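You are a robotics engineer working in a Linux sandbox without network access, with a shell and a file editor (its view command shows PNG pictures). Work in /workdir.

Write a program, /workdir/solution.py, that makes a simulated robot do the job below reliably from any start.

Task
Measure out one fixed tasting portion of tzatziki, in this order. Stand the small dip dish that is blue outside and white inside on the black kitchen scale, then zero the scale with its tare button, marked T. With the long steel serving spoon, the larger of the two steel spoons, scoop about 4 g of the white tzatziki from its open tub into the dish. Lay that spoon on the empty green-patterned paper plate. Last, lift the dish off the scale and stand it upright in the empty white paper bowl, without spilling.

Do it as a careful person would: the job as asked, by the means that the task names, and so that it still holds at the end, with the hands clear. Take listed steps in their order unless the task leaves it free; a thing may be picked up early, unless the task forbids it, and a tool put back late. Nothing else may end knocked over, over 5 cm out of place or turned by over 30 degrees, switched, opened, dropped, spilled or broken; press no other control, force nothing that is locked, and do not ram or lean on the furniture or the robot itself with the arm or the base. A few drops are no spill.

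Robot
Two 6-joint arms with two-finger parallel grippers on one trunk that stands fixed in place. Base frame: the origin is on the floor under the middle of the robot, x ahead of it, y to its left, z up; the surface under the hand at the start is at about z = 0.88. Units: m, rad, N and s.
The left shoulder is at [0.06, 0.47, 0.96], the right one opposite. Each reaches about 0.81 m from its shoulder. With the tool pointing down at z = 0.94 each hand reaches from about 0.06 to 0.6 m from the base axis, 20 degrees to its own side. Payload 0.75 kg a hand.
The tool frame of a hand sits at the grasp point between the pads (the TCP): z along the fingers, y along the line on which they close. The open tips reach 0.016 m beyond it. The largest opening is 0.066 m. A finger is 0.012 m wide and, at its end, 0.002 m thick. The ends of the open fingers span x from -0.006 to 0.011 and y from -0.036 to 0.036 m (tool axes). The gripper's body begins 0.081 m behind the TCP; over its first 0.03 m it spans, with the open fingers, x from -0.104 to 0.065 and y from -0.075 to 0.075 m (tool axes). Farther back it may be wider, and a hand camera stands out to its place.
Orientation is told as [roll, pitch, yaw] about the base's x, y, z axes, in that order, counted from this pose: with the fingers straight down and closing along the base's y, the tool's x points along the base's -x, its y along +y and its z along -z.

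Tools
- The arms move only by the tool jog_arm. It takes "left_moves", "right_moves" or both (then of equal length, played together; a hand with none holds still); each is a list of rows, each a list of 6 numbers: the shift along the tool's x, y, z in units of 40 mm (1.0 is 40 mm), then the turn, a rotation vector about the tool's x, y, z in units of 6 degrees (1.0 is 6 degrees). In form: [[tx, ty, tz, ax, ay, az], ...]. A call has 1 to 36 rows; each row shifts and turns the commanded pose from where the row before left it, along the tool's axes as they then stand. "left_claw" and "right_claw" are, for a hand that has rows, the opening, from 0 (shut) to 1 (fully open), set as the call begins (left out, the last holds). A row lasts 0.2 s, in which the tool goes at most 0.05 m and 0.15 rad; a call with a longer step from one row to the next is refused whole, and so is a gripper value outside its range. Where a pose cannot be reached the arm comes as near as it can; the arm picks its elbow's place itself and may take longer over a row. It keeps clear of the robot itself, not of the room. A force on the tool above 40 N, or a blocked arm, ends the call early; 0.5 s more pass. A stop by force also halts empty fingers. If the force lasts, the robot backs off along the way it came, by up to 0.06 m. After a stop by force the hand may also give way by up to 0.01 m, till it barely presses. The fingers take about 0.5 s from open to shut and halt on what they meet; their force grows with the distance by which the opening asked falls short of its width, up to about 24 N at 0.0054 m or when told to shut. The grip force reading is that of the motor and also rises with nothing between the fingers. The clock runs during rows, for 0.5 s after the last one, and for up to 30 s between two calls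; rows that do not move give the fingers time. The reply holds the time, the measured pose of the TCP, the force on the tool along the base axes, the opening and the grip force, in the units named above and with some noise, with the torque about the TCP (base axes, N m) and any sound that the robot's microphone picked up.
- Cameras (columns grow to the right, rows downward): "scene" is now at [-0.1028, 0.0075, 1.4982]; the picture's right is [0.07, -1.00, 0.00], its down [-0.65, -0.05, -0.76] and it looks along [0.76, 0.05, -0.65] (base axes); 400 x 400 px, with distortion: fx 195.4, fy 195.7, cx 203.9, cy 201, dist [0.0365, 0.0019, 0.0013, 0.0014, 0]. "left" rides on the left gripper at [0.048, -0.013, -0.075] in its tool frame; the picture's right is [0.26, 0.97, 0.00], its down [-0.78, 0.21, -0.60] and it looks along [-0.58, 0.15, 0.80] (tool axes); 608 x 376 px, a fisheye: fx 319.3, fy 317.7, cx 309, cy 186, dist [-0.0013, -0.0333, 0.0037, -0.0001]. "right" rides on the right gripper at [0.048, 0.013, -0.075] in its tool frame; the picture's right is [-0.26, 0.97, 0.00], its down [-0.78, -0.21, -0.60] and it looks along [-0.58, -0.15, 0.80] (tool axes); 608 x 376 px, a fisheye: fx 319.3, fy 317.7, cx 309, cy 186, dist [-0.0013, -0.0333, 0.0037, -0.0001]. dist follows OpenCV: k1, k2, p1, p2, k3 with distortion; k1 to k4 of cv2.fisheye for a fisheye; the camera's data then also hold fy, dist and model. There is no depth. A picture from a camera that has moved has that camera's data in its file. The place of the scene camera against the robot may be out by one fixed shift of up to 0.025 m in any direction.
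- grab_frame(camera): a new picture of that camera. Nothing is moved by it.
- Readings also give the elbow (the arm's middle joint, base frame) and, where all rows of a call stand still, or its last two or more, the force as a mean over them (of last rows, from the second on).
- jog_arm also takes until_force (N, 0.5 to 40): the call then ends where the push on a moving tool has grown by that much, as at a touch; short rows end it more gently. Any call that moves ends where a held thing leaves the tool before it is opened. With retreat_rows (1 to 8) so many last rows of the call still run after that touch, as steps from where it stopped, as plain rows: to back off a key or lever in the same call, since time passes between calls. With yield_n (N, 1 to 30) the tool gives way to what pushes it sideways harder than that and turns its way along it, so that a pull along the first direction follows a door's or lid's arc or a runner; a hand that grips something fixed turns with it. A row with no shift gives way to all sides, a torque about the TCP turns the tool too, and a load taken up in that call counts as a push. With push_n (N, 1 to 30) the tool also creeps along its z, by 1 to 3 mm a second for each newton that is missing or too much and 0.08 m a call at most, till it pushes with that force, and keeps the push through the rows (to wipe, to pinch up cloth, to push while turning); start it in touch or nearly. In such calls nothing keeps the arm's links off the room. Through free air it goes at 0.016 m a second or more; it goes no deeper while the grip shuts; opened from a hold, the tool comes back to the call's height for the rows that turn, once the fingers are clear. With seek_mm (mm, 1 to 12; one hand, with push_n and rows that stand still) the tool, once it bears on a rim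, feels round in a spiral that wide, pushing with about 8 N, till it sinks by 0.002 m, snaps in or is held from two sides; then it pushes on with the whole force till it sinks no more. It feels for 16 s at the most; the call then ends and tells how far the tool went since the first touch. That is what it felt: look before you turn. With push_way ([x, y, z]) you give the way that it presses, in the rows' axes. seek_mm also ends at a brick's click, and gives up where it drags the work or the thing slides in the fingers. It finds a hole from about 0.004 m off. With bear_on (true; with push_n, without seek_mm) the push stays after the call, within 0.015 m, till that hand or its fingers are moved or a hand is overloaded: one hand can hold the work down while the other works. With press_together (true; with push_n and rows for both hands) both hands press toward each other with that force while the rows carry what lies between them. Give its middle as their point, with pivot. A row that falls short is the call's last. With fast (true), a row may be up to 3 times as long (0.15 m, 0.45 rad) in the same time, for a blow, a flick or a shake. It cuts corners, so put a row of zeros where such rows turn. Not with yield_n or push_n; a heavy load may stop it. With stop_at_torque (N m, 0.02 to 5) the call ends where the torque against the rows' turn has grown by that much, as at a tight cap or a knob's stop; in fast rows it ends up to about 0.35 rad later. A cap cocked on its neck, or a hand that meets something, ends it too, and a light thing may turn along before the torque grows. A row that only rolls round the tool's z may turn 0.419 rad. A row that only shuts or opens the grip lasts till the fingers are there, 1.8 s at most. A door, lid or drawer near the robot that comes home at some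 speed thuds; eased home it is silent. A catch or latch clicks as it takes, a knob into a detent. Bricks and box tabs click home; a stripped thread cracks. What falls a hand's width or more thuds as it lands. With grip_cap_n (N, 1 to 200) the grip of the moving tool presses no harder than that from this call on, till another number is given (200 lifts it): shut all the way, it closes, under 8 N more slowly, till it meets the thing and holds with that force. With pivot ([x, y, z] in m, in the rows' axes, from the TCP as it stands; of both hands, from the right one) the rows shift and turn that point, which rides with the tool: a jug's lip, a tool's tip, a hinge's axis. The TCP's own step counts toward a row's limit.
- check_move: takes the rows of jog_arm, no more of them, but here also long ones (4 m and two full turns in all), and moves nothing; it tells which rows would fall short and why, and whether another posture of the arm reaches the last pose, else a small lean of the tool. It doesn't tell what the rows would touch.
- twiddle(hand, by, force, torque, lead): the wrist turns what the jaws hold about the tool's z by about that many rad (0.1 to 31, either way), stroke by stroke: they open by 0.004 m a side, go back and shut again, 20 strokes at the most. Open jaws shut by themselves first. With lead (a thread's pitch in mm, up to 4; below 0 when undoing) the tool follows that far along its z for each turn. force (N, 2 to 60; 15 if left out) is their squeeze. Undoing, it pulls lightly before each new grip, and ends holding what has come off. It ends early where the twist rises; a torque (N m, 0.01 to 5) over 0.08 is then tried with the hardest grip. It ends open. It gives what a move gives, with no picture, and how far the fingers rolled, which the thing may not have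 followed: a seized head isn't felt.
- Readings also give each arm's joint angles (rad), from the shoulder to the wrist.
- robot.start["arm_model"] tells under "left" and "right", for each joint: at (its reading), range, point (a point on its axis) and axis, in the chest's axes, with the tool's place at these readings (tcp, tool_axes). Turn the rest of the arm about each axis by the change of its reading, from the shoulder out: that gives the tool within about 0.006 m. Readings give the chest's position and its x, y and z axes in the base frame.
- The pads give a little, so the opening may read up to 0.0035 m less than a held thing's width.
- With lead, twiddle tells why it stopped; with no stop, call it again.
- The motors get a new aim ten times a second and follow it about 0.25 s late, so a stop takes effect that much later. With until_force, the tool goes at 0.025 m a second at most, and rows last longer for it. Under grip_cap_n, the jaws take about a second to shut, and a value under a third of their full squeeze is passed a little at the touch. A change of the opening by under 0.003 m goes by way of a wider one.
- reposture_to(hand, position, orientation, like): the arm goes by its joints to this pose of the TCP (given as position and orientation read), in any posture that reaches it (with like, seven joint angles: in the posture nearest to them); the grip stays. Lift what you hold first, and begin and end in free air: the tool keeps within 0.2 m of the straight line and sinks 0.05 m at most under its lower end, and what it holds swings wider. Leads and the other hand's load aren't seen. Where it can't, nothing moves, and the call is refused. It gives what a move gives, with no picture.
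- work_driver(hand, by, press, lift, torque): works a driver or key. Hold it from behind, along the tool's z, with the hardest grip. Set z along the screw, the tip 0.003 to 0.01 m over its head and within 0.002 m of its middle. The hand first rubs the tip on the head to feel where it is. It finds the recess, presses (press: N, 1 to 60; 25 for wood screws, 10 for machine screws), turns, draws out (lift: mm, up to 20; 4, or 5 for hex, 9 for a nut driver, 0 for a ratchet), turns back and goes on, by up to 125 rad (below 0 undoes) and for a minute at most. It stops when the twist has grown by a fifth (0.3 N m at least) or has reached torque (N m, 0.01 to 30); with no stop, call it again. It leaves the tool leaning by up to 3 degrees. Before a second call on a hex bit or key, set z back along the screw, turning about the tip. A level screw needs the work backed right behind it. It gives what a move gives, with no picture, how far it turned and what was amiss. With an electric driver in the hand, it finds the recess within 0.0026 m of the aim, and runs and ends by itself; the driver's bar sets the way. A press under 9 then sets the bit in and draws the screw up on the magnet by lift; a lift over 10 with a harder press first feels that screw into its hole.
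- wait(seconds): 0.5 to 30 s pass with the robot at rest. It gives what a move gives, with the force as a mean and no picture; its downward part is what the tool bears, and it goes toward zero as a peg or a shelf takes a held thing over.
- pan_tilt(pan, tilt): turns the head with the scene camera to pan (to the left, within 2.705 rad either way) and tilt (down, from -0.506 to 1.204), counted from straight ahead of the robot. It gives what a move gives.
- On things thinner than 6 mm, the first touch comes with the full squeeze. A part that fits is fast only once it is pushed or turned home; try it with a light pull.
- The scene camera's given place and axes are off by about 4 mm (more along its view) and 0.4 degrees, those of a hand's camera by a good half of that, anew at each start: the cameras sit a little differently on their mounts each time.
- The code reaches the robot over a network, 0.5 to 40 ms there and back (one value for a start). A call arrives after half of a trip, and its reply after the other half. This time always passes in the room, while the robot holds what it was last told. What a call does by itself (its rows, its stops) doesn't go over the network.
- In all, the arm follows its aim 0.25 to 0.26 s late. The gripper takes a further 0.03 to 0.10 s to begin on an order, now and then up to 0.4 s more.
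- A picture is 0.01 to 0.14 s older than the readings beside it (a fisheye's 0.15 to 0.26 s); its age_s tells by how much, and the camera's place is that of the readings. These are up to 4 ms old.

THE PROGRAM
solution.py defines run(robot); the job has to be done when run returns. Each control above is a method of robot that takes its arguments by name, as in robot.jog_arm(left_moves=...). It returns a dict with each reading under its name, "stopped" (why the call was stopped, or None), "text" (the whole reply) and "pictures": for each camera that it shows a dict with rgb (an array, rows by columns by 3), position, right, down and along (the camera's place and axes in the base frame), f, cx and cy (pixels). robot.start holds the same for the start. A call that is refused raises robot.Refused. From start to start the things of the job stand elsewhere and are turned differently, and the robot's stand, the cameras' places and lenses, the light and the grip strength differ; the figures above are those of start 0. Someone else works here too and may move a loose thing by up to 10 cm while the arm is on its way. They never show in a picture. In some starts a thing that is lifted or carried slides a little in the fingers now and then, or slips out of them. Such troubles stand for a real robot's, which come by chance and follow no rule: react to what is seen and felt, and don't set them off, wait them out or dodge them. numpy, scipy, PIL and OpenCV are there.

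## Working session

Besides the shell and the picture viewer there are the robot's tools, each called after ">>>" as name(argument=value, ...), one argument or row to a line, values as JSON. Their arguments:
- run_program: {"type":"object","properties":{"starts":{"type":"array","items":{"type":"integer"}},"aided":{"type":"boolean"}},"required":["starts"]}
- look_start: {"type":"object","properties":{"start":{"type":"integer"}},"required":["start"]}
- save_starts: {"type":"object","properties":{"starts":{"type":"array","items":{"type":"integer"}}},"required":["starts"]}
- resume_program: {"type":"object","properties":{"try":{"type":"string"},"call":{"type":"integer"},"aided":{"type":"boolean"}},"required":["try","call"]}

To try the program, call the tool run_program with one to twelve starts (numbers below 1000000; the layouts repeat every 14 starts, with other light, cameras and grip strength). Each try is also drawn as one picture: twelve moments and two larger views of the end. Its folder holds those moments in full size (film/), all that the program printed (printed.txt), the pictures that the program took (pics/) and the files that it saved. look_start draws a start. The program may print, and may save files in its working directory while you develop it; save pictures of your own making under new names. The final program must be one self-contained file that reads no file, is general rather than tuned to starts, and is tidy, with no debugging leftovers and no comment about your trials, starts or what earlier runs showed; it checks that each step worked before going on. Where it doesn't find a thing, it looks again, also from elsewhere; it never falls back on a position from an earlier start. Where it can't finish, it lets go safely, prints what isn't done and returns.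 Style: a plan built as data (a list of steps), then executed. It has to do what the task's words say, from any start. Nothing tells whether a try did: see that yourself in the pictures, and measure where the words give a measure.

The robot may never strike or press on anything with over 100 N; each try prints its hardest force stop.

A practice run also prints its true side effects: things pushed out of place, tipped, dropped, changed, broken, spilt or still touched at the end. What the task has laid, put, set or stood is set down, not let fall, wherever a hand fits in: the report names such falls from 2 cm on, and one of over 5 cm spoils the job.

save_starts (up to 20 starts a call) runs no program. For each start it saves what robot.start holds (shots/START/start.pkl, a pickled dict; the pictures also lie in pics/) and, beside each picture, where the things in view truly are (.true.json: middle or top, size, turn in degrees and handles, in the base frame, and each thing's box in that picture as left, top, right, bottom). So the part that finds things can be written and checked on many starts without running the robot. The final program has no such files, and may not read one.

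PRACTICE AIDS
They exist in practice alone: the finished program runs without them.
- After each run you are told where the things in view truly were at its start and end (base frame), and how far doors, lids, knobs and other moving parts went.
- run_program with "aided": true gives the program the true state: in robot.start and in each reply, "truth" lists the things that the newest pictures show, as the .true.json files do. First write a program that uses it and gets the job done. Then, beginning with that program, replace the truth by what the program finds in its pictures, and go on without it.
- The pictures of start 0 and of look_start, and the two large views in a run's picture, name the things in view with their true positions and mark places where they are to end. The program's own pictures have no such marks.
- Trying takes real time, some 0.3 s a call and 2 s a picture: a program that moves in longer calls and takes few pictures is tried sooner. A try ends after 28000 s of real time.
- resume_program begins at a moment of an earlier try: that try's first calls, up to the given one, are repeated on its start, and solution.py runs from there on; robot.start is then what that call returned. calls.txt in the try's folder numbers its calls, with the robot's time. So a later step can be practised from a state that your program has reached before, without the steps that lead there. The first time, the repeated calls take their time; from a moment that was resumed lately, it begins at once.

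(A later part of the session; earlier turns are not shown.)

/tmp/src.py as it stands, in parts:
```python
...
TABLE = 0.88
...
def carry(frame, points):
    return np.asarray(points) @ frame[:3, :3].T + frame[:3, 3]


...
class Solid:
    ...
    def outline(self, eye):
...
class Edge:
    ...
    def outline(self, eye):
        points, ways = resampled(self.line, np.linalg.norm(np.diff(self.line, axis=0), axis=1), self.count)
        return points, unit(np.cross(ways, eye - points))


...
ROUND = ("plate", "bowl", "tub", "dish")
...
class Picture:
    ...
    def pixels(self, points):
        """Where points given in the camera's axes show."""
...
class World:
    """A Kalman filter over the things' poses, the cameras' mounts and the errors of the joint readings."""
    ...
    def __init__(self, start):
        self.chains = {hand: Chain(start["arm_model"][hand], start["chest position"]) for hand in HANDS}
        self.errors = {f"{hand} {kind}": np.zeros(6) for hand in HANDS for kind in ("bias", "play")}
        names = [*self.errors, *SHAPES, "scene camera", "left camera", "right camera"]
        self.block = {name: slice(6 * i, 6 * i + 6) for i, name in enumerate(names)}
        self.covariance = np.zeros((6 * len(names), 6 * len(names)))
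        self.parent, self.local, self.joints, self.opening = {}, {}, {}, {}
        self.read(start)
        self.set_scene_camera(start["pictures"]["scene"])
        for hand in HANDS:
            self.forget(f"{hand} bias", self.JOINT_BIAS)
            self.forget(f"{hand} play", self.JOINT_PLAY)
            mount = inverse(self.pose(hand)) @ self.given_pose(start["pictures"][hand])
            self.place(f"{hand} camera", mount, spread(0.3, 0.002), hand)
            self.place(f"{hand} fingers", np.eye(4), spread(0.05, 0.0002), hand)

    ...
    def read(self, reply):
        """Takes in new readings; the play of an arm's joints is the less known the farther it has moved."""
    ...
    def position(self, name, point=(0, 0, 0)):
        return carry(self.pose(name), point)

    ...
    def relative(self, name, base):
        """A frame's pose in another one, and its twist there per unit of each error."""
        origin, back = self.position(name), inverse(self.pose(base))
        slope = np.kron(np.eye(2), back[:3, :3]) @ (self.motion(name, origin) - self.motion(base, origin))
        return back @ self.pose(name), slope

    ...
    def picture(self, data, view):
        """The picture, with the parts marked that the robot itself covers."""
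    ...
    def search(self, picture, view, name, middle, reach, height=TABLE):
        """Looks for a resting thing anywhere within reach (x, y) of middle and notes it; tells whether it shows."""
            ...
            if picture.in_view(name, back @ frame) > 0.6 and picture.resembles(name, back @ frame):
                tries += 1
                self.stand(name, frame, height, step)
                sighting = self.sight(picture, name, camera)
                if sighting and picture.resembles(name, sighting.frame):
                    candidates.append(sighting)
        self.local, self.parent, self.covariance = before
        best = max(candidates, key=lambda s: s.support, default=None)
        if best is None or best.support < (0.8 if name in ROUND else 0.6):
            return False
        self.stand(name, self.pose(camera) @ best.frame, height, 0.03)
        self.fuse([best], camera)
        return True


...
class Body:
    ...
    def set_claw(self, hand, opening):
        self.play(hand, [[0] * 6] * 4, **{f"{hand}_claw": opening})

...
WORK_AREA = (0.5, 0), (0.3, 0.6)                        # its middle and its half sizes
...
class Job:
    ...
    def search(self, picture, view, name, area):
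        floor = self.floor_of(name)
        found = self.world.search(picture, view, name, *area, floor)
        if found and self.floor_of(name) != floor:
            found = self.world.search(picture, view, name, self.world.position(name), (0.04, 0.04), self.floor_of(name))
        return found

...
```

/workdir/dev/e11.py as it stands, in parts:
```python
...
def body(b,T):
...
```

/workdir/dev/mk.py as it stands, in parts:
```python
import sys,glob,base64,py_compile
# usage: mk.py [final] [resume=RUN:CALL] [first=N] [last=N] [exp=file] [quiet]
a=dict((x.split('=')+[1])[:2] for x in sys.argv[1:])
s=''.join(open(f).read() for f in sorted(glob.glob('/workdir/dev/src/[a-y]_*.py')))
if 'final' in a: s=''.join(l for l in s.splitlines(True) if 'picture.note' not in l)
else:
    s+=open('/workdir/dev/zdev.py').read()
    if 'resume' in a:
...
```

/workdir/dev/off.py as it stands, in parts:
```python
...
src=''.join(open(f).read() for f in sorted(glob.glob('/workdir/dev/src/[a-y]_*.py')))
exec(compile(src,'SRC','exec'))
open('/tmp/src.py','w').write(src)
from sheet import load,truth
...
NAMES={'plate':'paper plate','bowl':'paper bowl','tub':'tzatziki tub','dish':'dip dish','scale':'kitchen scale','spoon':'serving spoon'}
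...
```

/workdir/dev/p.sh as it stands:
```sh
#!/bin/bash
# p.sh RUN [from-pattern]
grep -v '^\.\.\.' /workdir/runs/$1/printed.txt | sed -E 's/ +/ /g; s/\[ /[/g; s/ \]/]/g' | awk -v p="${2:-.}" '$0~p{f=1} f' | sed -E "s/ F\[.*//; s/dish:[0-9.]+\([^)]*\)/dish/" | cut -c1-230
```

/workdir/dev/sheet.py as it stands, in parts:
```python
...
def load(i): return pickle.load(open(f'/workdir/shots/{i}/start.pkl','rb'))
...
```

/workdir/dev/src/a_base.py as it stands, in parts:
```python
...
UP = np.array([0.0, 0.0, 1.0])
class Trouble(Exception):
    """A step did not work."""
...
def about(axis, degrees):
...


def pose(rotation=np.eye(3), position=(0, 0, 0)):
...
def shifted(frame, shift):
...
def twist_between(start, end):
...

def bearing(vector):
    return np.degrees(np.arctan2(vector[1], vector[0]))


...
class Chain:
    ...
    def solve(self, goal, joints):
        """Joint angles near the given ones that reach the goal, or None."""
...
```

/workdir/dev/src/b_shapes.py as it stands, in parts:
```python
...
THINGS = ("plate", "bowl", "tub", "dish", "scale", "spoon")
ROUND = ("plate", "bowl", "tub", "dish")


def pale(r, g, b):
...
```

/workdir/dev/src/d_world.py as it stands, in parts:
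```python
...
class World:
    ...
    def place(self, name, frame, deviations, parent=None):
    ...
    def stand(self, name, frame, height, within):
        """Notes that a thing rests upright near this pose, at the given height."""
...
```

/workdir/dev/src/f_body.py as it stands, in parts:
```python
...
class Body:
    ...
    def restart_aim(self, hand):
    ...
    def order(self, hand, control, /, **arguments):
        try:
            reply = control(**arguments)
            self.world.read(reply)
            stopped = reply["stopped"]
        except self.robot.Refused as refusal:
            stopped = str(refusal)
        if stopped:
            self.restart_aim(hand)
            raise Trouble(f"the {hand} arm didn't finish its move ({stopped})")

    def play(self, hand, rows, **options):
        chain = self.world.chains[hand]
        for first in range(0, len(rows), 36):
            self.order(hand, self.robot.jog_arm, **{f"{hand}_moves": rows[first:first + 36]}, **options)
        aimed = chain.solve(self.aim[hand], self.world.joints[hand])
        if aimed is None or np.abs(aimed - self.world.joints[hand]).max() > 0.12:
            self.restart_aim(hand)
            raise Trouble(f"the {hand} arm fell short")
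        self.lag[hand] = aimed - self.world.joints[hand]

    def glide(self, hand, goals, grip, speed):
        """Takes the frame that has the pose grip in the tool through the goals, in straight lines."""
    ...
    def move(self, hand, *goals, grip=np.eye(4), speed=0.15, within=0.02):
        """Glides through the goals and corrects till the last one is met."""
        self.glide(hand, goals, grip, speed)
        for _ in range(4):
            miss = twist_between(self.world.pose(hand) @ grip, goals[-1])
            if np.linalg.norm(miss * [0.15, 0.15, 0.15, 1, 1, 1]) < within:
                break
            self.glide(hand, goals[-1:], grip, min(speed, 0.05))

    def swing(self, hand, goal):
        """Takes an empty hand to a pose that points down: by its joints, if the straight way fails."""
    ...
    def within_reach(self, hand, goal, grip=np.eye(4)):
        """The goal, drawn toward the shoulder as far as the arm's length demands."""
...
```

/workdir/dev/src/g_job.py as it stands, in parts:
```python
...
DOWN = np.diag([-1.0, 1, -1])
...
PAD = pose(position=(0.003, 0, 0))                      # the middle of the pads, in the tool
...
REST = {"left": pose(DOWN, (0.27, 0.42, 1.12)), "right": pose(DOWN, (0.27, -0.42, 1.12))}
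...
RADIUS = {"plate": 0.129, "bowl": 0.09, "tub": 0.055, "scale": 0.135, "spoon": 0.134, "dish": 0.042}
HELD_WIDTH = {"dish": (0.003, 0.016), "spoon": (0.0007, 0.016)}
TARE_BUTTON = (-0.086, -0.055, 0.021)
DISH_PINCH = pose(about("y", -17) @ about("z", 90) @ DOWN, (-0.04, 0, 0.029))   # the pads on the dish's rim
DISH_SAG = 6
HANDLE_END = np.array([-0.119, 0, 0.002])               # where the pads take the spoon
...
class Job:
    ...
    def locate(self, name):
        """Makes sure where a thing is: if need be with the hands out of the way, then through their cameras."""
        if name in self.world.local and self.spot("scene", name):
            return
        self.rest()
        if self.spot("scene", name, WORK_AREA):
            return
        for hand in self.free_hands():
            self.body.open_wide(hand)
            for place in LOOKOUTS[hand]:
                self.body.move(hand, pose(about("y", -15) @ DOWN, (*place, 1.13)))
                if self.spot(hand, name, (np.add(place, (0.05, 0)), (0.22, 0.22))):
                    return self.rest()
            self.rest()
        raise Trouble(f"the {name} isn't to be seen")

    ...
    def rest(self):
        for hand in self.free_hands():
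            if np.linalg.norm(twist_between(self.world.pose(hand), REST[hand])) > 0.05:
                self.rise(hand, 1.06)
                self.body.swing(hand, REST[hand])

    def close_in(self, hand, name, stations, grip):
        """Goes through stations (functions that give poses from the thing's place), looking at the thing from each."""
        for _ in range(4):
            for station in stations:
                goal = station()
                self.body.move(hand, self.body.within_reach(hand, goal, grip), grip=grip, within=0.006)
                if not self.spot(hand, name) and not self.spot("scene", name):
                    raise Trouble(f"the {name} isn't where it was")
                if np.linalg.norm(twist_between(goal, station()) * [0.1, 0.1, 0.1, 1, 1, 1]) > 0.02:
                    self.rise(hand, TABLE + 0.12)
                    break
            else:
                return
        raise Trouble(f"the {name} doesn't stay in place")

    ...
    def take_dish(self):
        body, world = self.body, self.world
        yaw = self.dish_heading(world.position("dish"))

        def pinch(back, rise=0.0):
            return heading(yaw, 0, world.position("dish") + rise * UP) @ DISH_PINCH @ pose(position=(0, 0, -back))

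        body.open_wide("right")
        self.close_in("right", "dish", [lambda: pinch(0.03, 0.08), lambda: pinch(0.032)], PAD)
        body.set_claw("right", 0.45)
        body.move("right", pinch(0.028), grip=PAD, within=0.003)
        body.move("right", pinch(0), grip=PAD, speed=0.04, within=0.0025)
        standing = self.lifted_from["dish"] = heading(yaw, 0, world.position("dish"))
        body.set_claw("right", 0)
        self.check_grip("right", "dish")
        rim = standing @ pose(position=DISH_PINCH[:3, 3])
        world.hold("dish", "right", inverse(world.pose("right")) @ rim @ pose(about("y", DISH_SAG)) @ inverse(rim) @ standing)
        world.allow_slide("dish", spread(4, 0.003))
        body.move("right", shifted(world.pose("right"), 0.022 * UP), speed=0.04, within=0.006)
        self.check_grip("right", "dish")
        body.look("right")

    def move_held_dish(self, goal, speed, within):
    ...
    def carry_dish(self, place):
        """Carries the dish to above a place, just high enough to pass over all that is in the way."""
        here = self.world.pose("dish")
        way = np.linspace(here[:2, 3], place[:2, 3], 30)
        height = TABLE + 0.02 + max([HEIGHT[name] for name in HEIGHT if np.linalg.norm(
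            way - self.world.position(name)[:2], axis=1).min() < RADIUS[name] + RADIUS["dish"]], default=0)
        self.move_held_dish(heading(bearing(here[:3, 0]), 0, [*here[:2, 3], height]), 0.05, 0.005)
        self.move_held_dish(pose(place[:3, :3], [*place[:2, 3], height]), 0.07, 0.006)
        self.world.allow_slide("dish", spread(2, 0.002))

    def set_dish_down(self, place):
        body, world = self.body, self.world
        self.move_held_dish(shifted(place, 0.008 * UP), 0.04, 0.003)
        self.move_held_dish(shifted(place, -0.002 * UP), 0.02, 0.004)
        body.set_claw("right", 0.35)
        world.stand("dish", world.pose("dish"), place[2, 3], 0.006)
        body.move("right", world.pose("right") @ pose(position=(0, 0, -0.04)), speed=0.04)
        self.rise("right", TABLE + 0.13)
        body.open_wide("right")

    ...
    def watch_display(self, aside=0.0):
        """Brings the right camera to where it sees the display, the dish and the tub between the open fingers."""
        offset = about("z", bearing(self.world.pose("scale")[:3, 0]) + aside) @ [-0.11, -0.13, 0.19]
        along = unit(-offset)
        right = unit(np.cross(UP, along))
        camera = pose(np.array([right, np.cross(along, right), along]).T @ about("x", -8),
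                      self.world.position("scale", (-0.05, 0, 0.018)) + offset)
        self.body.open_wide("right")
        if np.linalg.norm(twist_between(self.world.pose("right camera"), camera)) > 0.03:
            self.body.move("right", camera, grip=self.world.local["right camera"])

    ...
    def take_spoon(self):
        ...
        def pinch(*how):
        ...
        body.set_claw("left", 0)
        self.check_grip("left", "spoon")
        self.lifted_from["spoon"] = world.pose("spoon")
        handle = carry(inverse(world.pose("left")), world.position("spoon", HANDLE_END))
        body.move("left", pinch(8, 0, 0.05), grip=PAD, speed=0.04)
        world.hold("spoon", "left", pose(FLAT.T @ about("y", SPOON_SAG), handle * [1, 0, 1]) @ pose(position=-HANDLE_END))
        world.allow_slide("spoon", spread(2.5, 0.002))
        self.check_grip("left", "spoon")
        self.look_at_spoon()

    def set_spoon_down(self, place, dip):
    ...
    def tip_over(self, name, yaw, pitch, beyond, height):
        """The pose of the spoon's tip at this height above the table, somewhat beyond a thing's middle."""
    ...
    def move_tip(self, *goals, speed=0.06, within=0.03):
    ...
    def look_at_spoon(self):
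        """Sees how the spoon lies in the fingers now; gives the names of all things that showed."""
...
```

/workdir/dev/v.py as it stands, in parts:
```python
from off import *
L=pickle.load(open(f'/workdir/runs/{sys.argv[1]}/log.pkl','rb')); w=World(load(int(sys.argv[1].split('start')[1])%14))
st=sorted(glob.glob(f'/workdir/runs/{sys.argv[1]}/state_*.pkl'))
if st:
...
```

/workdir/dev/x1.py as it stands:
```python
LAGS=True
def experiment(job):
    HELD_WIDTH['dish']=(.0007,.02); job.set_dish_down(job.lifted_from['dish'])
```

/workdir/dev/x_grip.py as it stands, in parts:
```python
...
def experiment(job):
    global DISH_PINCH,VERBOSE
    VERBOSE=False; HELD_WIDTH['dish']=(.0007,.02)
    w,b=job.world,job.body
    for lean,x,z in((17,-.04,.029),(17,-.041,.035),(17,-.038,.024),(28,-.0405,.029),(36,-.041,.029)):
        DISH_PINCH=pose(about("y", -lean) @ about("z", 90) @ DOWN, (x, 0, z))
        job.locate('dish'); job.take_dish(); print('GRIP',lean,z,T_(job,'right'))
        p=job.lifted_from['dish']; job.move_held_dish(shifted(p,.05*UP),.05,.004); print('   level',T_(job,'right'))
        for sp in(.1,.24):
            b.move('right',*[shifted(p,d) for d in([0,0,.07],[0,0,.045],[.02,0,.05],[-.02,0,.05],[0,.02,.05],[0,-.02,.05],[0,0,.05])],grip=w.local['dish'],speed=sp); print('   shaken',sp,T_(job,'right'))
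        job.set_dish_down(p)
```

```bash
cd /workdir/dev; grep -E "^ +(lag|FELL|STOP)" /workdir/runs/045_start5/printed.txt | sed -E 's/ +/ /g' | cut -c1-260
```

```text
 lag 24 right [ 0.5 -0.6 0. 1.8 0.2 5.2] [ 0. 0.6 0.1 0.5 -0.2 -0.2] F [-0.2, 2.0, 6.3] ["right joints allow a turn about the tool's z of: [2.967, -2.967]"]
 lag 25 right [ 0.3 -1. 0.1 1.4 1.5 5. ] [-0.3 0.4 0.3 1.1 -0.3 -0.7] F [1.3, 2.3, 5.0] ["right joints allow a turn about the tool's z of: [2.967, -2.967]"]
 lag 26 right [ 0.6 -0.9 0. 0.8 1.9 10. ] [-0.3 1. 0.5 0.7 -0.8 -0.4] F [-2.4, 2.5, 15.4] ["right joints allow a turn about the tool's z of: [2.967, -2.967]"]
 lag 27 right [ 1.3 -1.3 -0.1 2.7 3. 15.5] [-0.2 1.6 0.8 0.9 -1. -0.5] F [-5.4, -7.4, 17.8] ["right joints allow a turn about the tool's z of: [2.967, -2.967]"]
 lag 28 right [ 2. -2.1 0.1 5.7 4.3 20.9] [-0.1 2.2 0.9 1.6 -0.8 -0.6] F [-3.5, -4.1, 22.0] ["right joints allow a turn about the tool's z of: [2.967, -2.967]"]
 lag 29 right [ 3. -2.5 0.3 7.6 6.8 25.5] [ 0. 2.8 1. 1.8 -0.4 -0.6] F [-1.7, -4.2, 26.4] ["right joints allow a turn about the tool's z of: [2.967, -2.967]"]
 lag 30 right [ 3.4 -2.7 0.8 6.1 9.1 26. ] [-0.2 2.9 0.9 1.9 0.1 -0.6] F [-0.7, 4.0, 27.2] ["right joints allow a turn about the tool's z of: [2.967, -2.967]"]
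 lag 31 right [ 3.6 -3.7 1.2 9.7 9.6 30.5] [-0.2 3.3 1. 3.1 0. -0.7] F [1.1, 2.8, 1.4] ["right hand out of reach, approached as far as the arm can: row 1 (row 1: the arm can't take that pose from this posture; short by 0.0 m and 0.087 rad)", "right joints allo
 lag 32 right [ 2.3 -3.3 0.9 -0.8 -8.3 -11. ] [-1.2 1.8 -5.8 5. 5.8 -5. ] F [1.8, 0.6, -8.8] ["right joints allow a turn about the tool's z of: [2.967, -2.967]"]
 lag 33 right [ 3.7 -3.8 1.3 -4. -8.3 -2. ] [-1.5 3.9 -6.7 4.4 6.4 -4.4] F [-2.4, -7.6, -5.0] ["right joints allow a turn about the tool's z of: [3.142, -2.967]"]
 FELL aim [ 223. -109.1 1025.9] miss [ 2.4 -3.5 1. -7.4 -11.4 -11.8] q [ 76.2 -1.5 103.4 -21.2 69.9 -9.7] aimed [ 74.1 2.5 95.4 -17.5 76.2 -13.6] time: 46.4 | left_position: [0.2659, 0.4217, 1.1191] | left_orientation: [-0.014, 0.0, 0.002] | left_wrist_force: 
```

```bash
cd /workdir/dev; python3 - <<'E'
def sub(f,a,b):
    s=open('src/'+f).read(); assert s.count(a)==1,(f,a,s.count(a)); open('src/'+f,'w').write(s.replace(a,b))
sub('f_body.py','''            self.world.read(reply)
            stopped = reply["stopped"]
''','''            self.world.read(reply)
            stopped = reply["stopped"]
            if "out of reach" in reply["text"]:
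                self.restart_aim(hand)
''')
sub('f_body.py','''        aimed = chain.solve(self.aim[hand], self.world.joints[hand])
        if aimed is None or np.abs(aimed - self.world.joints[hand]).max() > 0.12:
            self.restart_aim(hand)
            raise Trouble(f"the {hand} arm fell short")
        self.lag[hand] = aimed - self.world.joints[hand]
''','''        aimed = chain.solve(self.aim[hand], self.world.joints[hand])
        if aimed is None:
            self.restart_aim(hand)
        else:
            self.lag[hand] = aimed - self.world.joints[hand]
''')
sub('f_body.py','''        """Glides through the goals and corrects till the last one is met."""
        self.glide(hand, goals, grip, speed)
        for _ in range(4):
            miss = twist_between(self.world.pose(hand) @ grip, goals[-1])
            if np.linalg.norm(miss * [0.15, 0.15, 0.15, 1, 1, 1]) < within:
                break
            self.glide(hand, goals[-1:], grip, min(speed, 0.05))
''','''        """Glides through the goals and corrects till the last one is met."""
        self.glide(hand, goals, grip, speed)
        for _ in range(4):
            if gap(self.world.pose(hand) @ grip, goals[-1]) < within:
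                return
            self.glide(hand, goals[-1:], grip, min(speed, 0.05))
        if gap(self.world.pose(hand) @ grip, goals[-1]) > within + 0.008:
            raise Trouble(f"the {hand} arm fell short")
''')
sub('a_base.py','''def bearing(vector):''','''def gap(one, other):
    """How far apart two poses are, in metres; a turn counts with a lever of 0.15 m."""
    return np.linalg.norm(twist_between(one, other) * [0.15, 0.15, 0.15, 1, 1, 1])


def bearing(vector):''')
sub('g_job.py','np.linalg.norm(twist_between(goal, station()) * [0.1, 0.1, 0.1, 1, 1, 1]) > 0.02','gap(goal, station()) > 0.022')
sub('g_job.py','np.linalg.norm(twist_between(self.world.pose(hand), REST[hand])) > 0.05','gap(self.world.pose(hand), REST[hand]) > 0.04')
sub('g_job.py','np.linalg.norm(twist_between(self.world.pose("right camera"), camera)) > 0.03','gap(self.world.pose("right camera"), camera) > 0.025')
sub('g_job.py','''self.body.move(hand, pose(about("y", -15) @ DOWN, (*place, 1.13)))''','''self.body.move(hand, self.body.within_reach(hand, pose(about("y", -15) @ DOWN, (*place, 1.1))))''')
sub('g_job.py','"dish": (0.003, 0.016)','"dish": (0.0007, 0.016)')
sub('g_job.py','''self.move_held_dish(shifted(place, -0.002 * UP), 0.02, 0.004)''','''self.move_held_dish(shifted(place, -0.004 * UP), 0.02, 0.02)''')
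E
cp x_grip.py x1.py; sed -i 's/for lean,x,z in((17,-.04,.029),(17,-.041,.035),(17,-.038,.024),(28,-.0405,.029),(36,-.041,.029))/for lean,x,z in((17,-.038,.024),(17,-.04,.029),(17,-.037,.021),(28,-.0405,.029),(28,-.038,.024),(36,-.039,.026))/' x1.py; python3 mk.py resume=039_start5:5 exp=x1.py
```

```text
(no output)
```

>>> resume_program(
  try="039_start5",
  call=5,
  aided=true,
)

```text
start 5: the program ran to its end; ended at 185 s after 153 calls; force stops 0; side effects: none; picture: runs/046_start5/film.png
truly, at the start (base frame, m): dip dish middle [0.288, -0.125, 0.895], turned 168.0 degrees; kitchen scale pan top [0.498, -0.15, 0.898], turned -90.0 degrees; kitchen scale tare button middle [0.394, -0.205, 0.899], slid to -0.0 (shut 0.0, open 0.002); serving spoon middle [0.315, 0.133, 0.89], turned 0.0 degrees; tzatziki tub middle [0.552, 0.069, 0.914], turned -179.0 degrees; paper plate middle [0.366, 0.341, 0.891], turned -87.0 degrees; paper bowl middle [0.31, -0.29, 0.901], turned -90.0 degrees; kitchen scale middle [0.48, -0.15, 0.889], turned -90.0 degrees
truly, at the end (base frame, m): dip dish middle [0.309, -0.12, 0.895], turned 167.0 degrees; kitchen scale pan top [0.498, -0.15, 0.898], turned -90.0 degrees; kitchen scale tare button middle [0.394, -0.205, 0.899], slid to -0.0 (shut 0.0, open 0.002); serving spoon middle [0.315, 0.133, 0.89], turned 0.0 degrees; tzatziki tub middle [0.552, 0.069, 0.914], turned -179.0 degrees; paper plate middle [0.366, 0.341, 0.891], turned -87.0 degrees; paper bowl middle [0.31, -0.29, 0.901], turned -90.0 degrees; kitchen scale middle [0.48, -0.15, 0.889], turned -90.0 degrees
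truly, parts that move: kitchen scale tare button slides from 0 (shut) to 2 (open) mm: -0 at the start, -0 to -0 on the way, -0 at the end
sh:1.00([-0.4  0.6  0.2] tilt0/0) scale:0.82 spoon:0.86(tip[ 1.1 -1.1  0.2] yaw0.1 pitch-0.2/0)
  L22 c138 t161 right plate:1.00 dish:1.00([-0.5  0.7  0.1] tilt0/0) scale:0.78 spoon:0.81(tip[ 1.3 -1.2  0.2] yaw0.1 pitch-0.2/0)
  L23 c144 t168 right dish:0.81([-0.9 -1.3  2.1] tilt10/10) [scale 0.8]
GRIP 36 0.026 ('w7.6', ([0.309, -0.123, 0.921], 10, 167.0))
   level ('w7.6', ([0.306, -0.118, 0.944], 0, 167.0))
   shaken 0.1 ('w7.6', ([0.308, -0.122, 0.944], 0, 166.0))
   shaken 0.24 ('w7.6', ([0.308, -0.118, 0.943], 0, 167.0))
## checkpoint set_dish_down call 151 t 174.9 real 461
END real 491
..............................................................................................................................................................................................................................................................................................................................................................................................................................................................................................................................................................................................................................................................................................................................................................................................................................................................................................................................................................................................................................................................................................................................................................................................................................................................................................................................................................................................................................................................................................................................................................................................................................................................................................................................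..............................................................................................................................................................................................................................................
```

```bash
cd /workdir/dev; grep -E "GRIP|level|shaken|arm|Error|Trouble|MOVED" /workdir/runs/046_start5/printed.txt | cut -c1-200
```

```text
GRIP 17 0.024 ('w8.3', ([0.288, -0.127, 0.906], 11, 167.0))
   level ('w7.4', ([0.291, -0.127, 0.945], 4, 165.0))
   shaken 0.1 ('w7.4', ([0.289, -0.126, 0.941], 4, 165.0))
   shaken 0.24 ('w7.4', ([0.294, -0.13, 0.942], 4, 165.0))
GRIP 17 0.029 ('w7.4', ([0.293, -0.124, 0.908], 9, 166.0))
   level ('w7.4', ([0.294, -0.123, 0.946], 1, 166.0))
   shaken 0.1 ('w7.4', ([0.293, -0.124, 0.946], 1, 166.0))
   shaken 0.24 ('w7.4', ([0.293, -0.123, 0.945], 1, 166.0))
GRIP 17 0.021 ('w7.9', ([0.298, -0.122, 0.913], 10, 167.0))
   level ('w7.9', ([0.295, -0.12, 0.944], 0, 167.0))
   shaken 0.1 ('w7.9', ([0.296, -0.123, 0.946], 1, 167.0))
   shaken 0.24 ('w7.9', ([0.295, -0.122, 0.945], 0, 167.0))
GRIP 28 0.029 ('w7.1', ([0.301, -0.125, 0.918], 6, 166.0))
   level ('w7.1', ([0.296, -0.121, 0.944], 1, 166.0))
   shaken 0.1 ('w7.1', ([0.302, -0.122, 0.946], 1, 166.0))
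   shaken 0.24 ('w7.1', ([0.299, -0.123, 0.943], 1, 166.0))
GRIP 28 0.024 ('w8.3', ([0.305, -0.119, 0.92], 1, 167.0))
   level ('w8.3', ([0.3, -0.122, 0.943], 0, 166.0))
   shaken 0.1 ('w7.9', ([0.303, -0.122, 0.944], 2, 166.0))
   shaken 0.24 ('w7.8', ([0.305, -0.124, 0.941], 2, 166.0))
GRIP 36 0.026 ('w7.6', ([0.309, -0.123, 0.921], 10, 167.0))
   level ('w7.6', ([0.306, -0.118, 0.944], 0, 167.0))
   shaken 0.1 ('w7.6', ([0.308, -0.122, 0.944], 0, 166.0))
   shaken 0.24 ('w7.6', ([0.308, -0.118, 0.943], 0, 167.0))
```

```bash
cd /workdir/dev; cat > t_tub.py <<'E'
from off import *
import re
s=open('/tmp/src.py').read().replace("if best is None or best.support < (0.8 if name in ROUND else 0.6):","self.best=best\n        if best is None or best.support < 0.3:")
exec(s)
runs=sorted(glob.glob('/workdir/runs/03[89]_start*'))
for d in runs:
    L=pickle.load(open(d+'/log.pkl','rb')); r=L[0]; w=World(load(int(d.split('start')[1])%14)); out=[]
    for name in ROUND:
        w.__dict__.update(pickle.loads(r['before'])); pic=w.picture(r['data'],'scene'); w.search(pic,'scene',name,*WORK_AREA)
        t=r['truth'][NAMES[name]]['centre']; a='%s %.2f e%.0f'%(name,w.best.support,1000*np.linalg.norm(w.position(name)[:2]-t[:2]))
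        f=w.relative(name,'scene camera')[0]; hull=cv2.convexHull(np.int32(pic.pixels(carry(f,outline(name,f)[0]))))
        w.__dict__.update(pickle.loads(r['before'])); pic=w.picture(r['data'],'scene'); cv2.fillConvexPoly(pic.free,hull,0); cv2.polylines(pic.free,[hull],True,0,5)
        ok=w.search(pic,'scene',name,*WORK_AREA); out.append(a+(' F%.2f@(%.2f,%.2f)'%(w.best.support,*w.position(name)[:2]) if ok else ''))
    print(d[-10:],' | '.join(out))
E
python3 t_tub.py
```

```text
38_start10 plate 1.00 e11 | bowl 1.00 e8 F0.64@(0.45,0.31) | tub 0.99 e8 F0.78@(0.78,0.04) | dish 1.00 e8
38_start11 plate 1.00 e14 | bowl 1.00 e11 | tub 0.91 e13 F0.62@(0.61,0.01) | dish 1.00 e15
038_start2 plate 1.00 e25 | bowl 1.00 e23 | tub 0.78 e26 | dish 1.00 e25
038_start3 plate 1.00 e15 | bowl 1.00 e16 | tub 1.00 e16 F0.72@(0.62,0.14) | dish 1.00 e16
39_start10 plate 1.00 e11 | bowl 1.00 e8 | tub 0.99 e9 F0.78@(0.78,0.04) | dish 1.00 e8
39_start11 plate 1.00 e14 | bowl 1.00 e11 | tub 0.91 e14 F0.62@(0.61,0.01) | dish 1.00 e15
039_start4 plate 1.00 e20 | bowl 1.00 e15 | tub 0.75 e16 | dish 1.00 e16 F0.64@(0.54,0.06)
039_start5 plate 1.00 e8 | bowl 1.00 e8 | tub 0.88 e9 | dish 1.00 e10
039_start6 plate 1.00 e18 | bowl 1.00 e19 | tub 0.78 e19 | dish 1.00 e19 F0.71@(0.57,0.01)
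039_start7 plate 1.00 e15 | bowl 1.00 e16 | tub 0.89 e17 | dish 1.00 e17 F0.65@(0.66,0.06)
```

```bash
cd /workdir/dev; cat > ed.py <<'E'
def sub(f,a,b):
    s=open('/workdir/dev/src/'+f).read(); assert s.count(a)==1,(f,a,s.count(a)); open('/workdir/dev/src/'+f,'w').write(s.replace(a,b))
E
python3 - <<'E'
from ed import sub
sub('g_job.py','pose(about("y", -17) @ about("z", 90) @ DOWN, (-0.04, 0, 0.029))','pose(about("y", -22) @ about("z", 90) @ DOWN, (-0.0385, 0, 0.025))')
sub('g_job.py','DISH_SAG = 6','DISH_SAG = 5')
sub('g_job.py','''lambda: pinch(0.032)], PAD)
        body.set_claw("right", 0.45)
        body.move("right", pinch(0.028), grip=PAD, within=0.003)''','''lambda: pinch(0.036)], PAD)
        body.set_claw("right", 0.4)
        body.move("right", pinch(0.03), grip=PAD, within=0.003)''')
sub('g_job.py','''        body.set_claw("right", 0.35)
        world.stand("dish", world.pose("dish"), place[2, 3], 0.006)
        body.move("right", world.pose("right") @ pose(position=(0, 0, -0.04)), speed=0.04)
''','''        body.set_claw("right", 0.38)
        world.stand("dish", world.pose("dish"), place[2, 3], 0.006)
        lifted = shifted(world.pose("right"), 0.014 * UP)
        body.move("right", lifted, speed=0.03, within=0.004)
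        body.move("right", shifted(lifted @ pose(position=(0, 0, -0.012)), 0.02 * UP), speed=0.04)
''')
sub('g_job.py','height = TABLE + 0.02 + max(','height = TABLE + 0.033 + max(')
sub('d_world.py','best.support < (0.8 if name in ROUND else 0.6):','best.support < LEAST_SUPPORT[name]:')
sub('b_shapes.py','''ROUND = ("plate", "bowl", "tub", "dish")
''','''ROUND = ("plate", "bowl", "tub", "dish")
LEAST_SUPPORT = {"plate": 0.8, "bowl": 0.8, "tub": 0.7, "dish": 0.8, "scale": 0.6, "spoon": 0.6}    # of the outline
''')
sub('g_job.py','''        self.look_at_spoon()
        self.move_tip(self.tip_over("tub", yaw, pitch, 0.034, depth)''','''        if "tub" not in self.look_at_spoon():
            del self.world.local["tub"]
            raise Trouble("the tub isn't under the spoon")
        self.move_tip(self.tip_over("tub", yaw, pitch, 0.034, depth)''')
E
for s in 4 5 6 7 10 11; do ./p.sh 039_start$s "checkpoint scoop" | grep -E "^ L" | head -4 | sed -E 's/\(tip.*//; s/(plate|bowl|scale):[0-9.]+ ?//g' | tr '\n' '|'; echo; done;  ./p.sh 039_start6 | grep -B3 -m1 MOVED;  ./p.sh 039_start10 "checkpoint scoop" | sed '/checkpoint empty/,$d' | grep -vE "^ L.* right scale" | cut -c1-150
```

```text
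 L33 c87 t104 left tub:0.98 spoon:0.87| L34 c88 t104 right tub:0.91 dish spoon:0.74| L35 c92 t108 left tub:0.96 spoon:0.70| L36 c93 t108 right tub:0.82 dish spoon:0.78|
 L30 c81 t107 left tub:1.00 spoon:0.90| L31 c82 t107 right [tub 1.0] [dish 0.7]([0.2 0.4 -0.1] tilt0/0) spoon:0.65| L32 c85 t111 left tub:0.85 spoon:0.75| L33 c86 t111 right [tub 1.0] [dish 0.7]([0.2 0.4 -0.1] tilt0/0) [scale 0.9] spoon:0.63|
 L31 c78 t99 left tub:0.98 spoon:0.86| L32 c79 t99 right tub:0.90 dish spoon:0.86| L33 c82 t102 left tub:0.77 spoon:0.75| L34 c83 t102 right tub:0.82 dish spoon:0.86|
 L27 c73 t91 left tub:0.98 spoon:0.87| L28 c74 t91 right tub:0.95 dish spoon:0.66| L29 c78 t95 left tub:0.96 spoon:0.82| L30 c79 t95 right tub:0.91 dish spoon:0.82|
 L25 c78 t95 left tub:0.98 dish [scale 0.3] spoon:0.89| L26 c79 t95 right tub:0.95 dish spoon:0.68| L27 c82 t99 left tub:0.92 spoon:0.74| L28 c83 t99 right tub:0.78 dish spoon:0.83|
 L25 c69 t86 left tub:1.00 dish [scale 0.3] spoon:0.80| L26 c70 t86 right tub:0.86 dish spoon:0.78| L27 c73 t90 left tub:0.92 spoon:0.65| L28 c74 t90 right tub:0.59 [dish 0.7]([0.8 0.5 -0.5] tilt0/0) spoon:0.88|
 m c46 right n1 to[389.7 -252.3 1001.1] miss[1.7 0. 0.3][-0.1 -0.2 -0.4] w65.9
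 L18 c47 t62 right dish scale:0.91
 m c48 right n1 to[389.4 -252.3 951.1] miss[-0.9 -1.2 0.1][0.2 0. 0.] w65.9
 !!MOVED paper bowl [310. -340. 901.] [24. -20. 0.] -90.0
## checkpoint scoop call 75 t 89.0 real 219
 m c76 left n1 to[600. 84.8 995.] miss[-3.4 -1.1 -6.1][0.2 0.2 -0.3] w1.7
 m c77 left n1 to[666.4 -11.2 995.] miss[2.8 3.6 3.1][-0.3 -0.2 0.3] w1.7
 L25 c78 t95 left tub:0.98 dish [scale 0.3] spoon:0.89(tip[-4.6 2.1 0.1] yaw0.5 pitch28.7/28)
 L26 c79 t95 right tub:0.95 dish scale:0.82 spoon:0.68(tip[-0.8 -0.2 -3.1] yaw0.3 pitch28.6/28)
 m c80 left n1 to[666.4 -11.4 960.] miss[0.1 -0.3 2.5][0.3 -0.1 -0.1] w1.7
 m c81 left n1 to[666.4 -11.4 936.] miss[-1.4 -0.6 0.][-0. 0.1 0.] w1.7
 L27 c82 t99 left tub:0.92 spoon:0.74(tip[-0.9 -1. 0.4] yaw0.8 pitch27.7/28)
 L28 c83 t99 right tub:0.78 dish scale:0.75 spoon:0.83(tip[-0.8 -1.3 0.2] yaw0.6 pitch27.7/28)
 m c84 left n1 to[666.2 -11.7 909.] miss[-0.1 -0.6 1.5][-0.2 -0.4 -0.2] w1.7
 m c86 left n1 to[662.4 -10.3 955.] miss[0.2 2.3 -9.1][0.5 0.8 0.3] w2.0
## checkpoint drain call 86 t 103.7 real 287
 m c87 left n1 to[653.1 -6.8 955.] miss[-0.6 0.2 7.4][-0.5 -0.3 0.] w2.0
 m c88 left n1 to[657.8 -8.4 965.] miss[0.6 -0.2 -2.9][0.3 0.1 0.1] w2.0
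## checkpoint pour call 88 t 108.0 real 368
 m c89 left n1 to[658.3 -8.6 995.] miss[-2.1 -1.6 -5.8][0.3 0.2 -0.3] w2.0
 m c90 left n1 to[658.1 -205.3 995.] miss[3.2 3.1 2.9][-0.2 0. 0.4] w2.0
 SLIDE spoon left camera
 L29 c91 t113 left dish scale:0.73 spoon:0.86(tip[0.1 0. -1.5] yaw0.5 pitch13.8/14)
 L30 c92 t113 right tub:0.96 dish scale:0.80 spoon:0.78(tip[-2. 2.5 -0.4] yaw0.4 pitch13.7/14)
 m c94 left n2 to[657.4 -206.2 952.] miss[-1.1 -1.7 -1.6][0. 0. -0.2] w2.0
 m c95 left n1 to[657.4 -206.2 948.] miss[1.4 4.7 -4.][0.1 0.2 0.6] w2.0
 display 0 (0 0.95, 8 0.86)
 m c97 left n1 to[657.4 -206.2 948.] miss[1.4 -1.1 -1.4][0.3 -0.3 -0.2] w2.0
 display 0 (0 0.95, 8 0.87)
 m c99 left n1 to[657.5 -206.1 948.] miss[0.1 0.6 -9.8][0.4 0.4 0.2] w2.0
 display 0 (0 0.95, 8 0.87)
 m c101 left n1 to[657.2 -206.3 948.] miss[0.5 -0.2 1.2][0.1 -0.1 0.1] w2.0
 display 2 (2 0.92, 3 0.83)
 m c103 left n1 to[657.1 -206.4 948.] miss[-1.2 -0.2 2.1][-0.4 -0.1 -0.1] w2.0
 display 3 (3 0.91, 8 0.85)
 m c105 left n1 to[663.5 -211.1 960.] miss[0.4 -0.7 10.4][-0.3 -0.5 -0.3] w2.0
 m c107 left n2 to[663.9 -211.8 995.] miss[-1.7 -1.8 2.3][0. -0.1 -0.3] w2.0
 m c108 left n1 to[656.9 -9.7 995.] miss[-0.7 0.4 6.8][-0.8 -0.2 0.1] w2.0
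 L36 c109 t135 left tub:1.00 dish [scale 0.3] spoon:0.87(tip[-2.9 -1.2 0.] yaw-0.0 pitch13.6/14)
 L37 c110 t135 right [tub 1.0] [dish 0.8]([0.1 0.9 -0.4] tilt0/0) scale:0.63 spoon:0.76(tip[-2. -1.7 0.] yaw-0.1 pitch13.5/14)
 m c112 left n2 to[656.6 -10. 965.] miss[0.1 1. -1.7][-0.1 0.2 0.1] w2.0
 display 3 (3 0.92, 8 0.87)
## checkpoint drain call 114 t 139.6 real 588
 m c115 left n1 to[651.7 -8.4 955.] miss[-0.7 2.4 -4.5][0.8 0.1 0.1] w1.7
 m c116 left n1 to[656.4 -10.1 965.] miss[-0.6 -2.4 1.1][-0.5 0.3 -0.4] w2.0
## checkpoint pour call 116 t 145.7 real 631
 m c117 left n1 to[655.8 -12.5 995.] miss[-0.7 0.4 -6.5][0.5 0.1 0.1] w2.0
 m c118 left n1 to[655.8 -207.7 995.] miss[-1. 1.7 1.4][0.3 -0.1 -0.1] w2.0
 L39 c119 t151 left dish scale:0.75 spoon:0.73(tip[1.4 4.6 1.2] yaw0.9 pitch13.4/14)
 L40 c120 t151 right tub:0.94 dish scale:0.85 spoon:0.84(tip[1.8 2.8 0.4] yaw1.0 pitch13.3/14)
 m c124 left n4 to[655.6 -208. 952.] miss[1.1 0.7 -2.5][0.4 0.1 0.1] w2.0
 m c125 left n1 to[655.6 -208. 948.] miss[2.1 3.8 -7.8][0.8 0.2 0.6] w1.7
 display 3 (3 0.92, 8 0.86)
 m c127 left n1 to[655.4 -208.2 948.] miss[1.1 0.7 0.2][-0.1 -0. 0.1] w2.0
 display 4 (4 0.92, 6 0.75)
 m c129 left n1 to[661.3 -213.5 960.] miss[-4.9 -3.7 7.2][-0.4 0.4 -0.9] w2.0
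 m c131 left n2 to[656.4 -217.2 995.] miss[-0.1 0.3 -1.5][0.2 0.1 0.1] w2.0
 m c132 left n1 to[655.9 -10.7 995.] miss[1.6 1.3 11.7][-0.9 -0.7 -0.] w2.0
 L43 c133 t169 left tub:1.00 dish [scale 0.3] spoon:0.70(tip[0.3 0.6 1.5] yaw0.9 pitch13.2/14)
 L44 c134 t169 right tub:0.93 dish scale:0.85 spoon:0.78(tip[0.3 -0.1 1.8] yaw0.8 pitch13.1/14)
 m c136 left n2 to[655. -11.6 965.] miss[-0.2 1.2 0.4][-0. -0.1 0.1] w2.0
 display 5 (5 0.92, 6 0.84)
```

```bash
cd /workdir/dev; ./p.sh 039_start5 "checkpoint tare" | grep -E "^ (L|disp)" | sed -n '4,24p' | cut -c1-150; python3 v.py 039_start5 "[31,33,35,36]"
```

```text
 L19 c60 t84 right scale:0.88
 display 0 (0 0.95, 8 0.86)
 L20 c61 t84 scene plate:1.00 bowl:1.00 tub:0.88 dish scale:0.81 spoon:0.78(tip[-0.2 -1.4 0.5] yaw0.0 pitch-0.3/0)
 L21 c62 t84 scene plate:1.00 bowl:1.00 tub:0.88 dish scale:0.83 spoon:0.79(tip[-0.2 -1.4 0.6] yaw0.0 pitch-0.3/0)
 L22 c64 t87 left plate:1.00 tub:0.84 scale:0.75 spoon:0.89(tip[0.2 -1. 0.6] yaw-0.0 pitch-0.3/0)
 L23 c66 t91 left bowl:0.72 tub:0.85 dish scale:0.58 spoon:0.89(tip[0.7 -0.5 0.5] yaw0.0 pitch-0.2/0)
 L24 c68 t92 left bowl:0.75 tub:0.78 dish scale:0.69 spoon:0.79(tip[0.8 -0.3 0.6] yaw0.0 pitch-0.2/0)
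 L25 c71 t96 left [bowl 0.8] tub:0.76 dish [scale 1.0] spoon:0.87(tip[0.9 -0. 0.4] yaw0.1 pitch-0.1/0)
 L26 c75 t101 left tub:0.78 spoon:0.88(tip[-1.5 -1.3 -0.6] yaw-0.9 pitch11.8/12)
 L27 c76 t101 right tub:0.91 dish scale:0.86
 L28 c77 t101 scene plate:1.00 bowl:1.00 tub:0.88 dish scale:0.83 [spoon 0.9](tip[-1.5 -1.4 -0.7] yaw-0.9 pitch11.8/12)
 L29 c78 t101 right scale:0.89
 display 0 (0 0.94, 8 0.86)
 L30 c81 t107 left tub:1.00 spoon:0.90(tip[-3.5 2.1 -0.7] yaw-0.1 pitch29.4/29)
 L31 c82 t107 right [tub 1.0] [dish 0.7]([0.2 0.4 -0.1] tilt0/0) scale:0.78 spoon:0.65(tip[-0.7 -0.1 -3.] yaw-0.3 pitch29.5/29)
 L32 c85 t111 left tub:0.85 spoon:0.75(tip[0.2 3.1 -1.3] yaw0.6 pitch27.4/27)
 L33 c86 t111 right [tub 1.0] [dish 0.7]([0.2 0.4 -0.1] tilt0/0) [scale 0.9] spoon:0.63(tip[1.1 2.5 -1.8] yaw0.8 pitch27.6/27)
 L34 c94 t126 left dish scale:0.74 spoon:0.70(tip[2. 7.2 0.1] yaw0.5 pitch14.3/14)
 L35 c95 t126 right [tub 1.0] dish scale:0.60 spoon:0.88(tip[2.4 3.7 -1.5] yaw0.3 pitch14.2/14)
 L36 c101 t133 right scale:0.76
 display 0 (0 0.92, 8 0.85)
```

View /workdir/view/a.png

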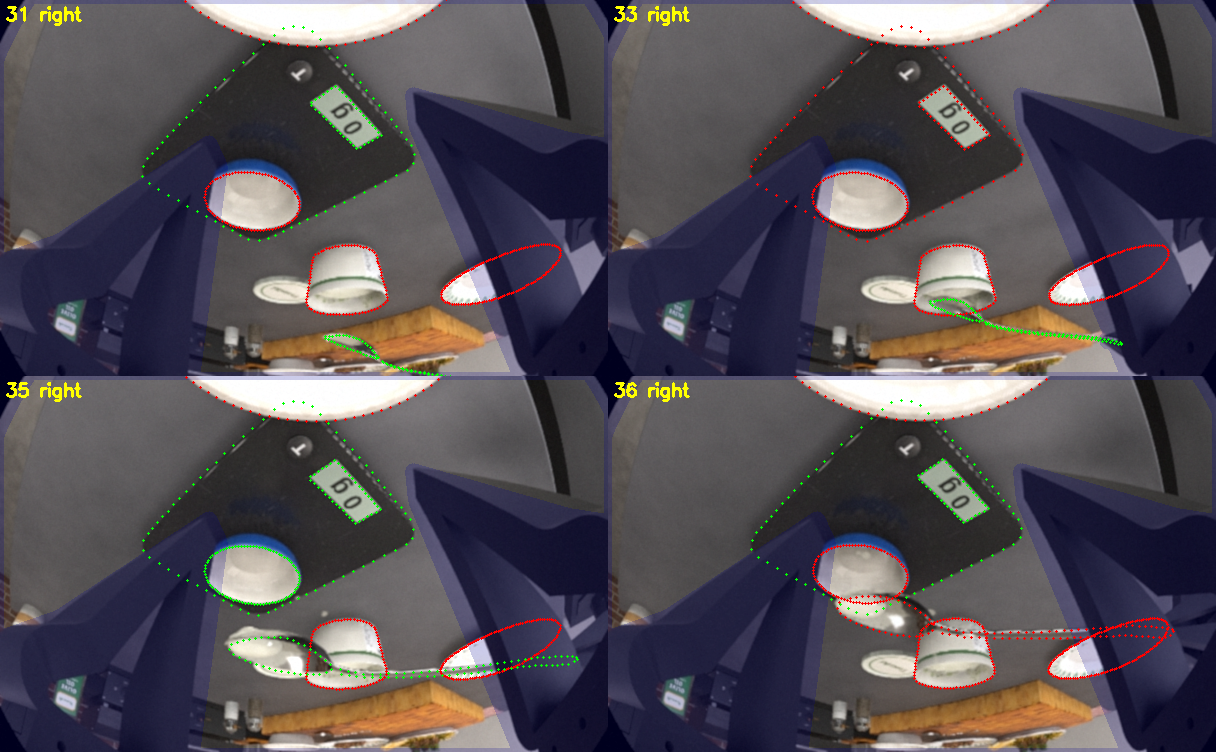

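```bash
cd /workdir/dev; python3 - <<'E'
import pickle
L=pickle.load(open('/workdir/runs/039_start5/log.pkl','rb'))
for n,t in L[41]['truth'].items(): print(n,{k:v for k,v in t.items() if k not in('name','box','centre','size')})
E
./p.sh 039_start5 "checkpoint pour" | grep -E "^ (L|disp)" | head -14 | cut -c1-40; cat pics.py; ls ../runs/039_start5/pics | grep right.png | tr '\n' ' '
```

```text
dip dish {'yaw': 166.0, 'tilt': 0, 'foot_top_z': [0.898, 0.928]}
kitchen scale pan {'top': [0.498, -0.15, 0.898], 'yaw': -90.0}
kitchen scale tare button {'handles': [[0.394, -0.205, 0.901]], 'moves': 'slides', 'axis': [0.0, 0.0, -1.0], 'now': -0.0, 'shut_open': [0.0, 0.002]}
serving spoon {'yaw': -20.0, 'tilt': 14, 'foot_top_z': [0.952, 1.038], 'handles': [[0.42, 0.12, 1.003]]}
tzatziki tub {'yaw': -179.0, 'tilt': 0, 'foot_top_z': [0.88, 0.947]}
paper plate {'yaw': -87.0, 'tilt': 0, 'foot_top_z': [0.88, 0.903]}
paper bowl {'yaw': -90.0, 'tilt': 0, 'foot_top_z': [0.88, 0.922]}
kitchen scale {'yaw': -90.0, 'tilt': 0, 'foot_top_z': [0.88, 0.898]}
tzatziki tub lid {'yaw': -90.0, 'tilt': 0, 'foot_top_z': [0.88, 0.889]}
 L34 c94 t126 left dish scale:0.74 spoon
 L35 c95 t126 right [tub 1.0] dish scale
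 L36 c101 t133 right scale:0.76
 display 0 (0 0.92, 8 0.85)
 L37 c103 t135 right scale:0.77
 display 2 (2 0.93, 3 0.81)
 L38 c105 t137 right scale:0.76
 display 3 (3 0.92, 8 0.87)
 L39 c109 t144 left tub:0.98 spoon:0.86(
 L40 c110 t144 right tub:0.89 dish scale
 L41 c113 t148 right scale:0.92
 display 5 (5 0.92, 6 0.85)
 L42 c114 t148 left tub:0.98 spoon:0.86(
 L43 c115 t148 right tub:0.80 dish scale
import sys,cv2,glob,numpy as np
# pics.py RUN cam "indices" y0,y1,x0,x1 zoom cols
r,cam,idx,box,z,cols=sys.argv[1:7]; y0,y1,x0,x1=map(int,box.split(',')); z=float(z); cols=int(cols)
f=sorted(glob.glob(f'/workdir/runs/{r}/pics/*{cam}.png')); n=len(f); print(n); ims=[]
for i in eval(idx):
    im=cv2.resize(cv2.imread(f[i])[y0:y1,x0:x1],None,fx=z,fy=z,interpolation=cv2.INTER_CUBIC)
    if cam=='right': im=im[::-1,::-1].copy()
    cv2.putText(im,str(i),(3,16),0,.55,(0,255,255),2); ims.append(im)
while len(ims)%cols: ims.append(0*ims[0])
cv2.imwrite('/workdir/view/a.png',np.vstack([np.hstack(ims[i:i+cols]) for i in range(0,len(ims),cols)]))
000_right.png 006_right.png 011_right.png 013_right.png 020_right.png 034_right.png 036_right.png 043_right.png 047_right.png 056_right.png 059_right.png 062_right.png 072_right.png 090_right.png 092_right.png 097_right.png 101_right.png 112_right.png 119_right.png 122_right.png 124_right.png 130_right.png 133_right.png 135_right.png 145_right.png 163_right.png 165_right.png 175_right.png 179_right.png 188_right.png 
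```

```bash
cd /workdir/dev; cat > pp.py <<'E'
from off import *
# pp.py RUNPREFIX : crops round the dish of all display looks after the first pour
rows=[]
for d in sorted(glob.glob(f'/workdir/runs/{sys.argv[1]}_start*'),key=lambda d:int(d.split('start')[1])):
    if len(sys.argv)>2 and int(d.split('start')[1]) not in eval(sys.argv[2]): continue
    L=pickle.load(open(d+'/log.pkl','rb')); w=World(load(int(d.split('start')[1])%14)); ims=[]
    for h,c in pickle.load(open(glob.glob(d+'/state_*.pkl')[0],'rb'))['chains'].items(): w.chains[h].__dict__.update(c)
    for i,r in enumerate(L):
        if r.get('display'):
            w.__dict__.update(pickle.loads(r['after'])); pic=Picture(r['data']); c=pic.pixels(carry(w.relative('dish','right camera')[0],[0,0,.038])).astype(int)
            im=cv2.resize(r['data']['rgb'][c[1]-45:c[1]+45,c[0]-45:c[0]+55][::-1,::-1],None,fx=2,fy=2,interpolation=cv2.INTER_CUBIC).copy()
            cv2.putText(im,f"{d.split('start')[1]}:{r['display'][1]}",(3,16),0,.55,(255,255,0),2); ims.append(im)
    ims=ims[-6:]; rows.append(np.hstack([0*ims[0]]*(6-len(ims))+ims))
cv2.imwrite('/workdir/view/a.png',np.vstack(rows)[:,:,::-1])
E
python3 pp.py 039
```

```text
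(no output)
```

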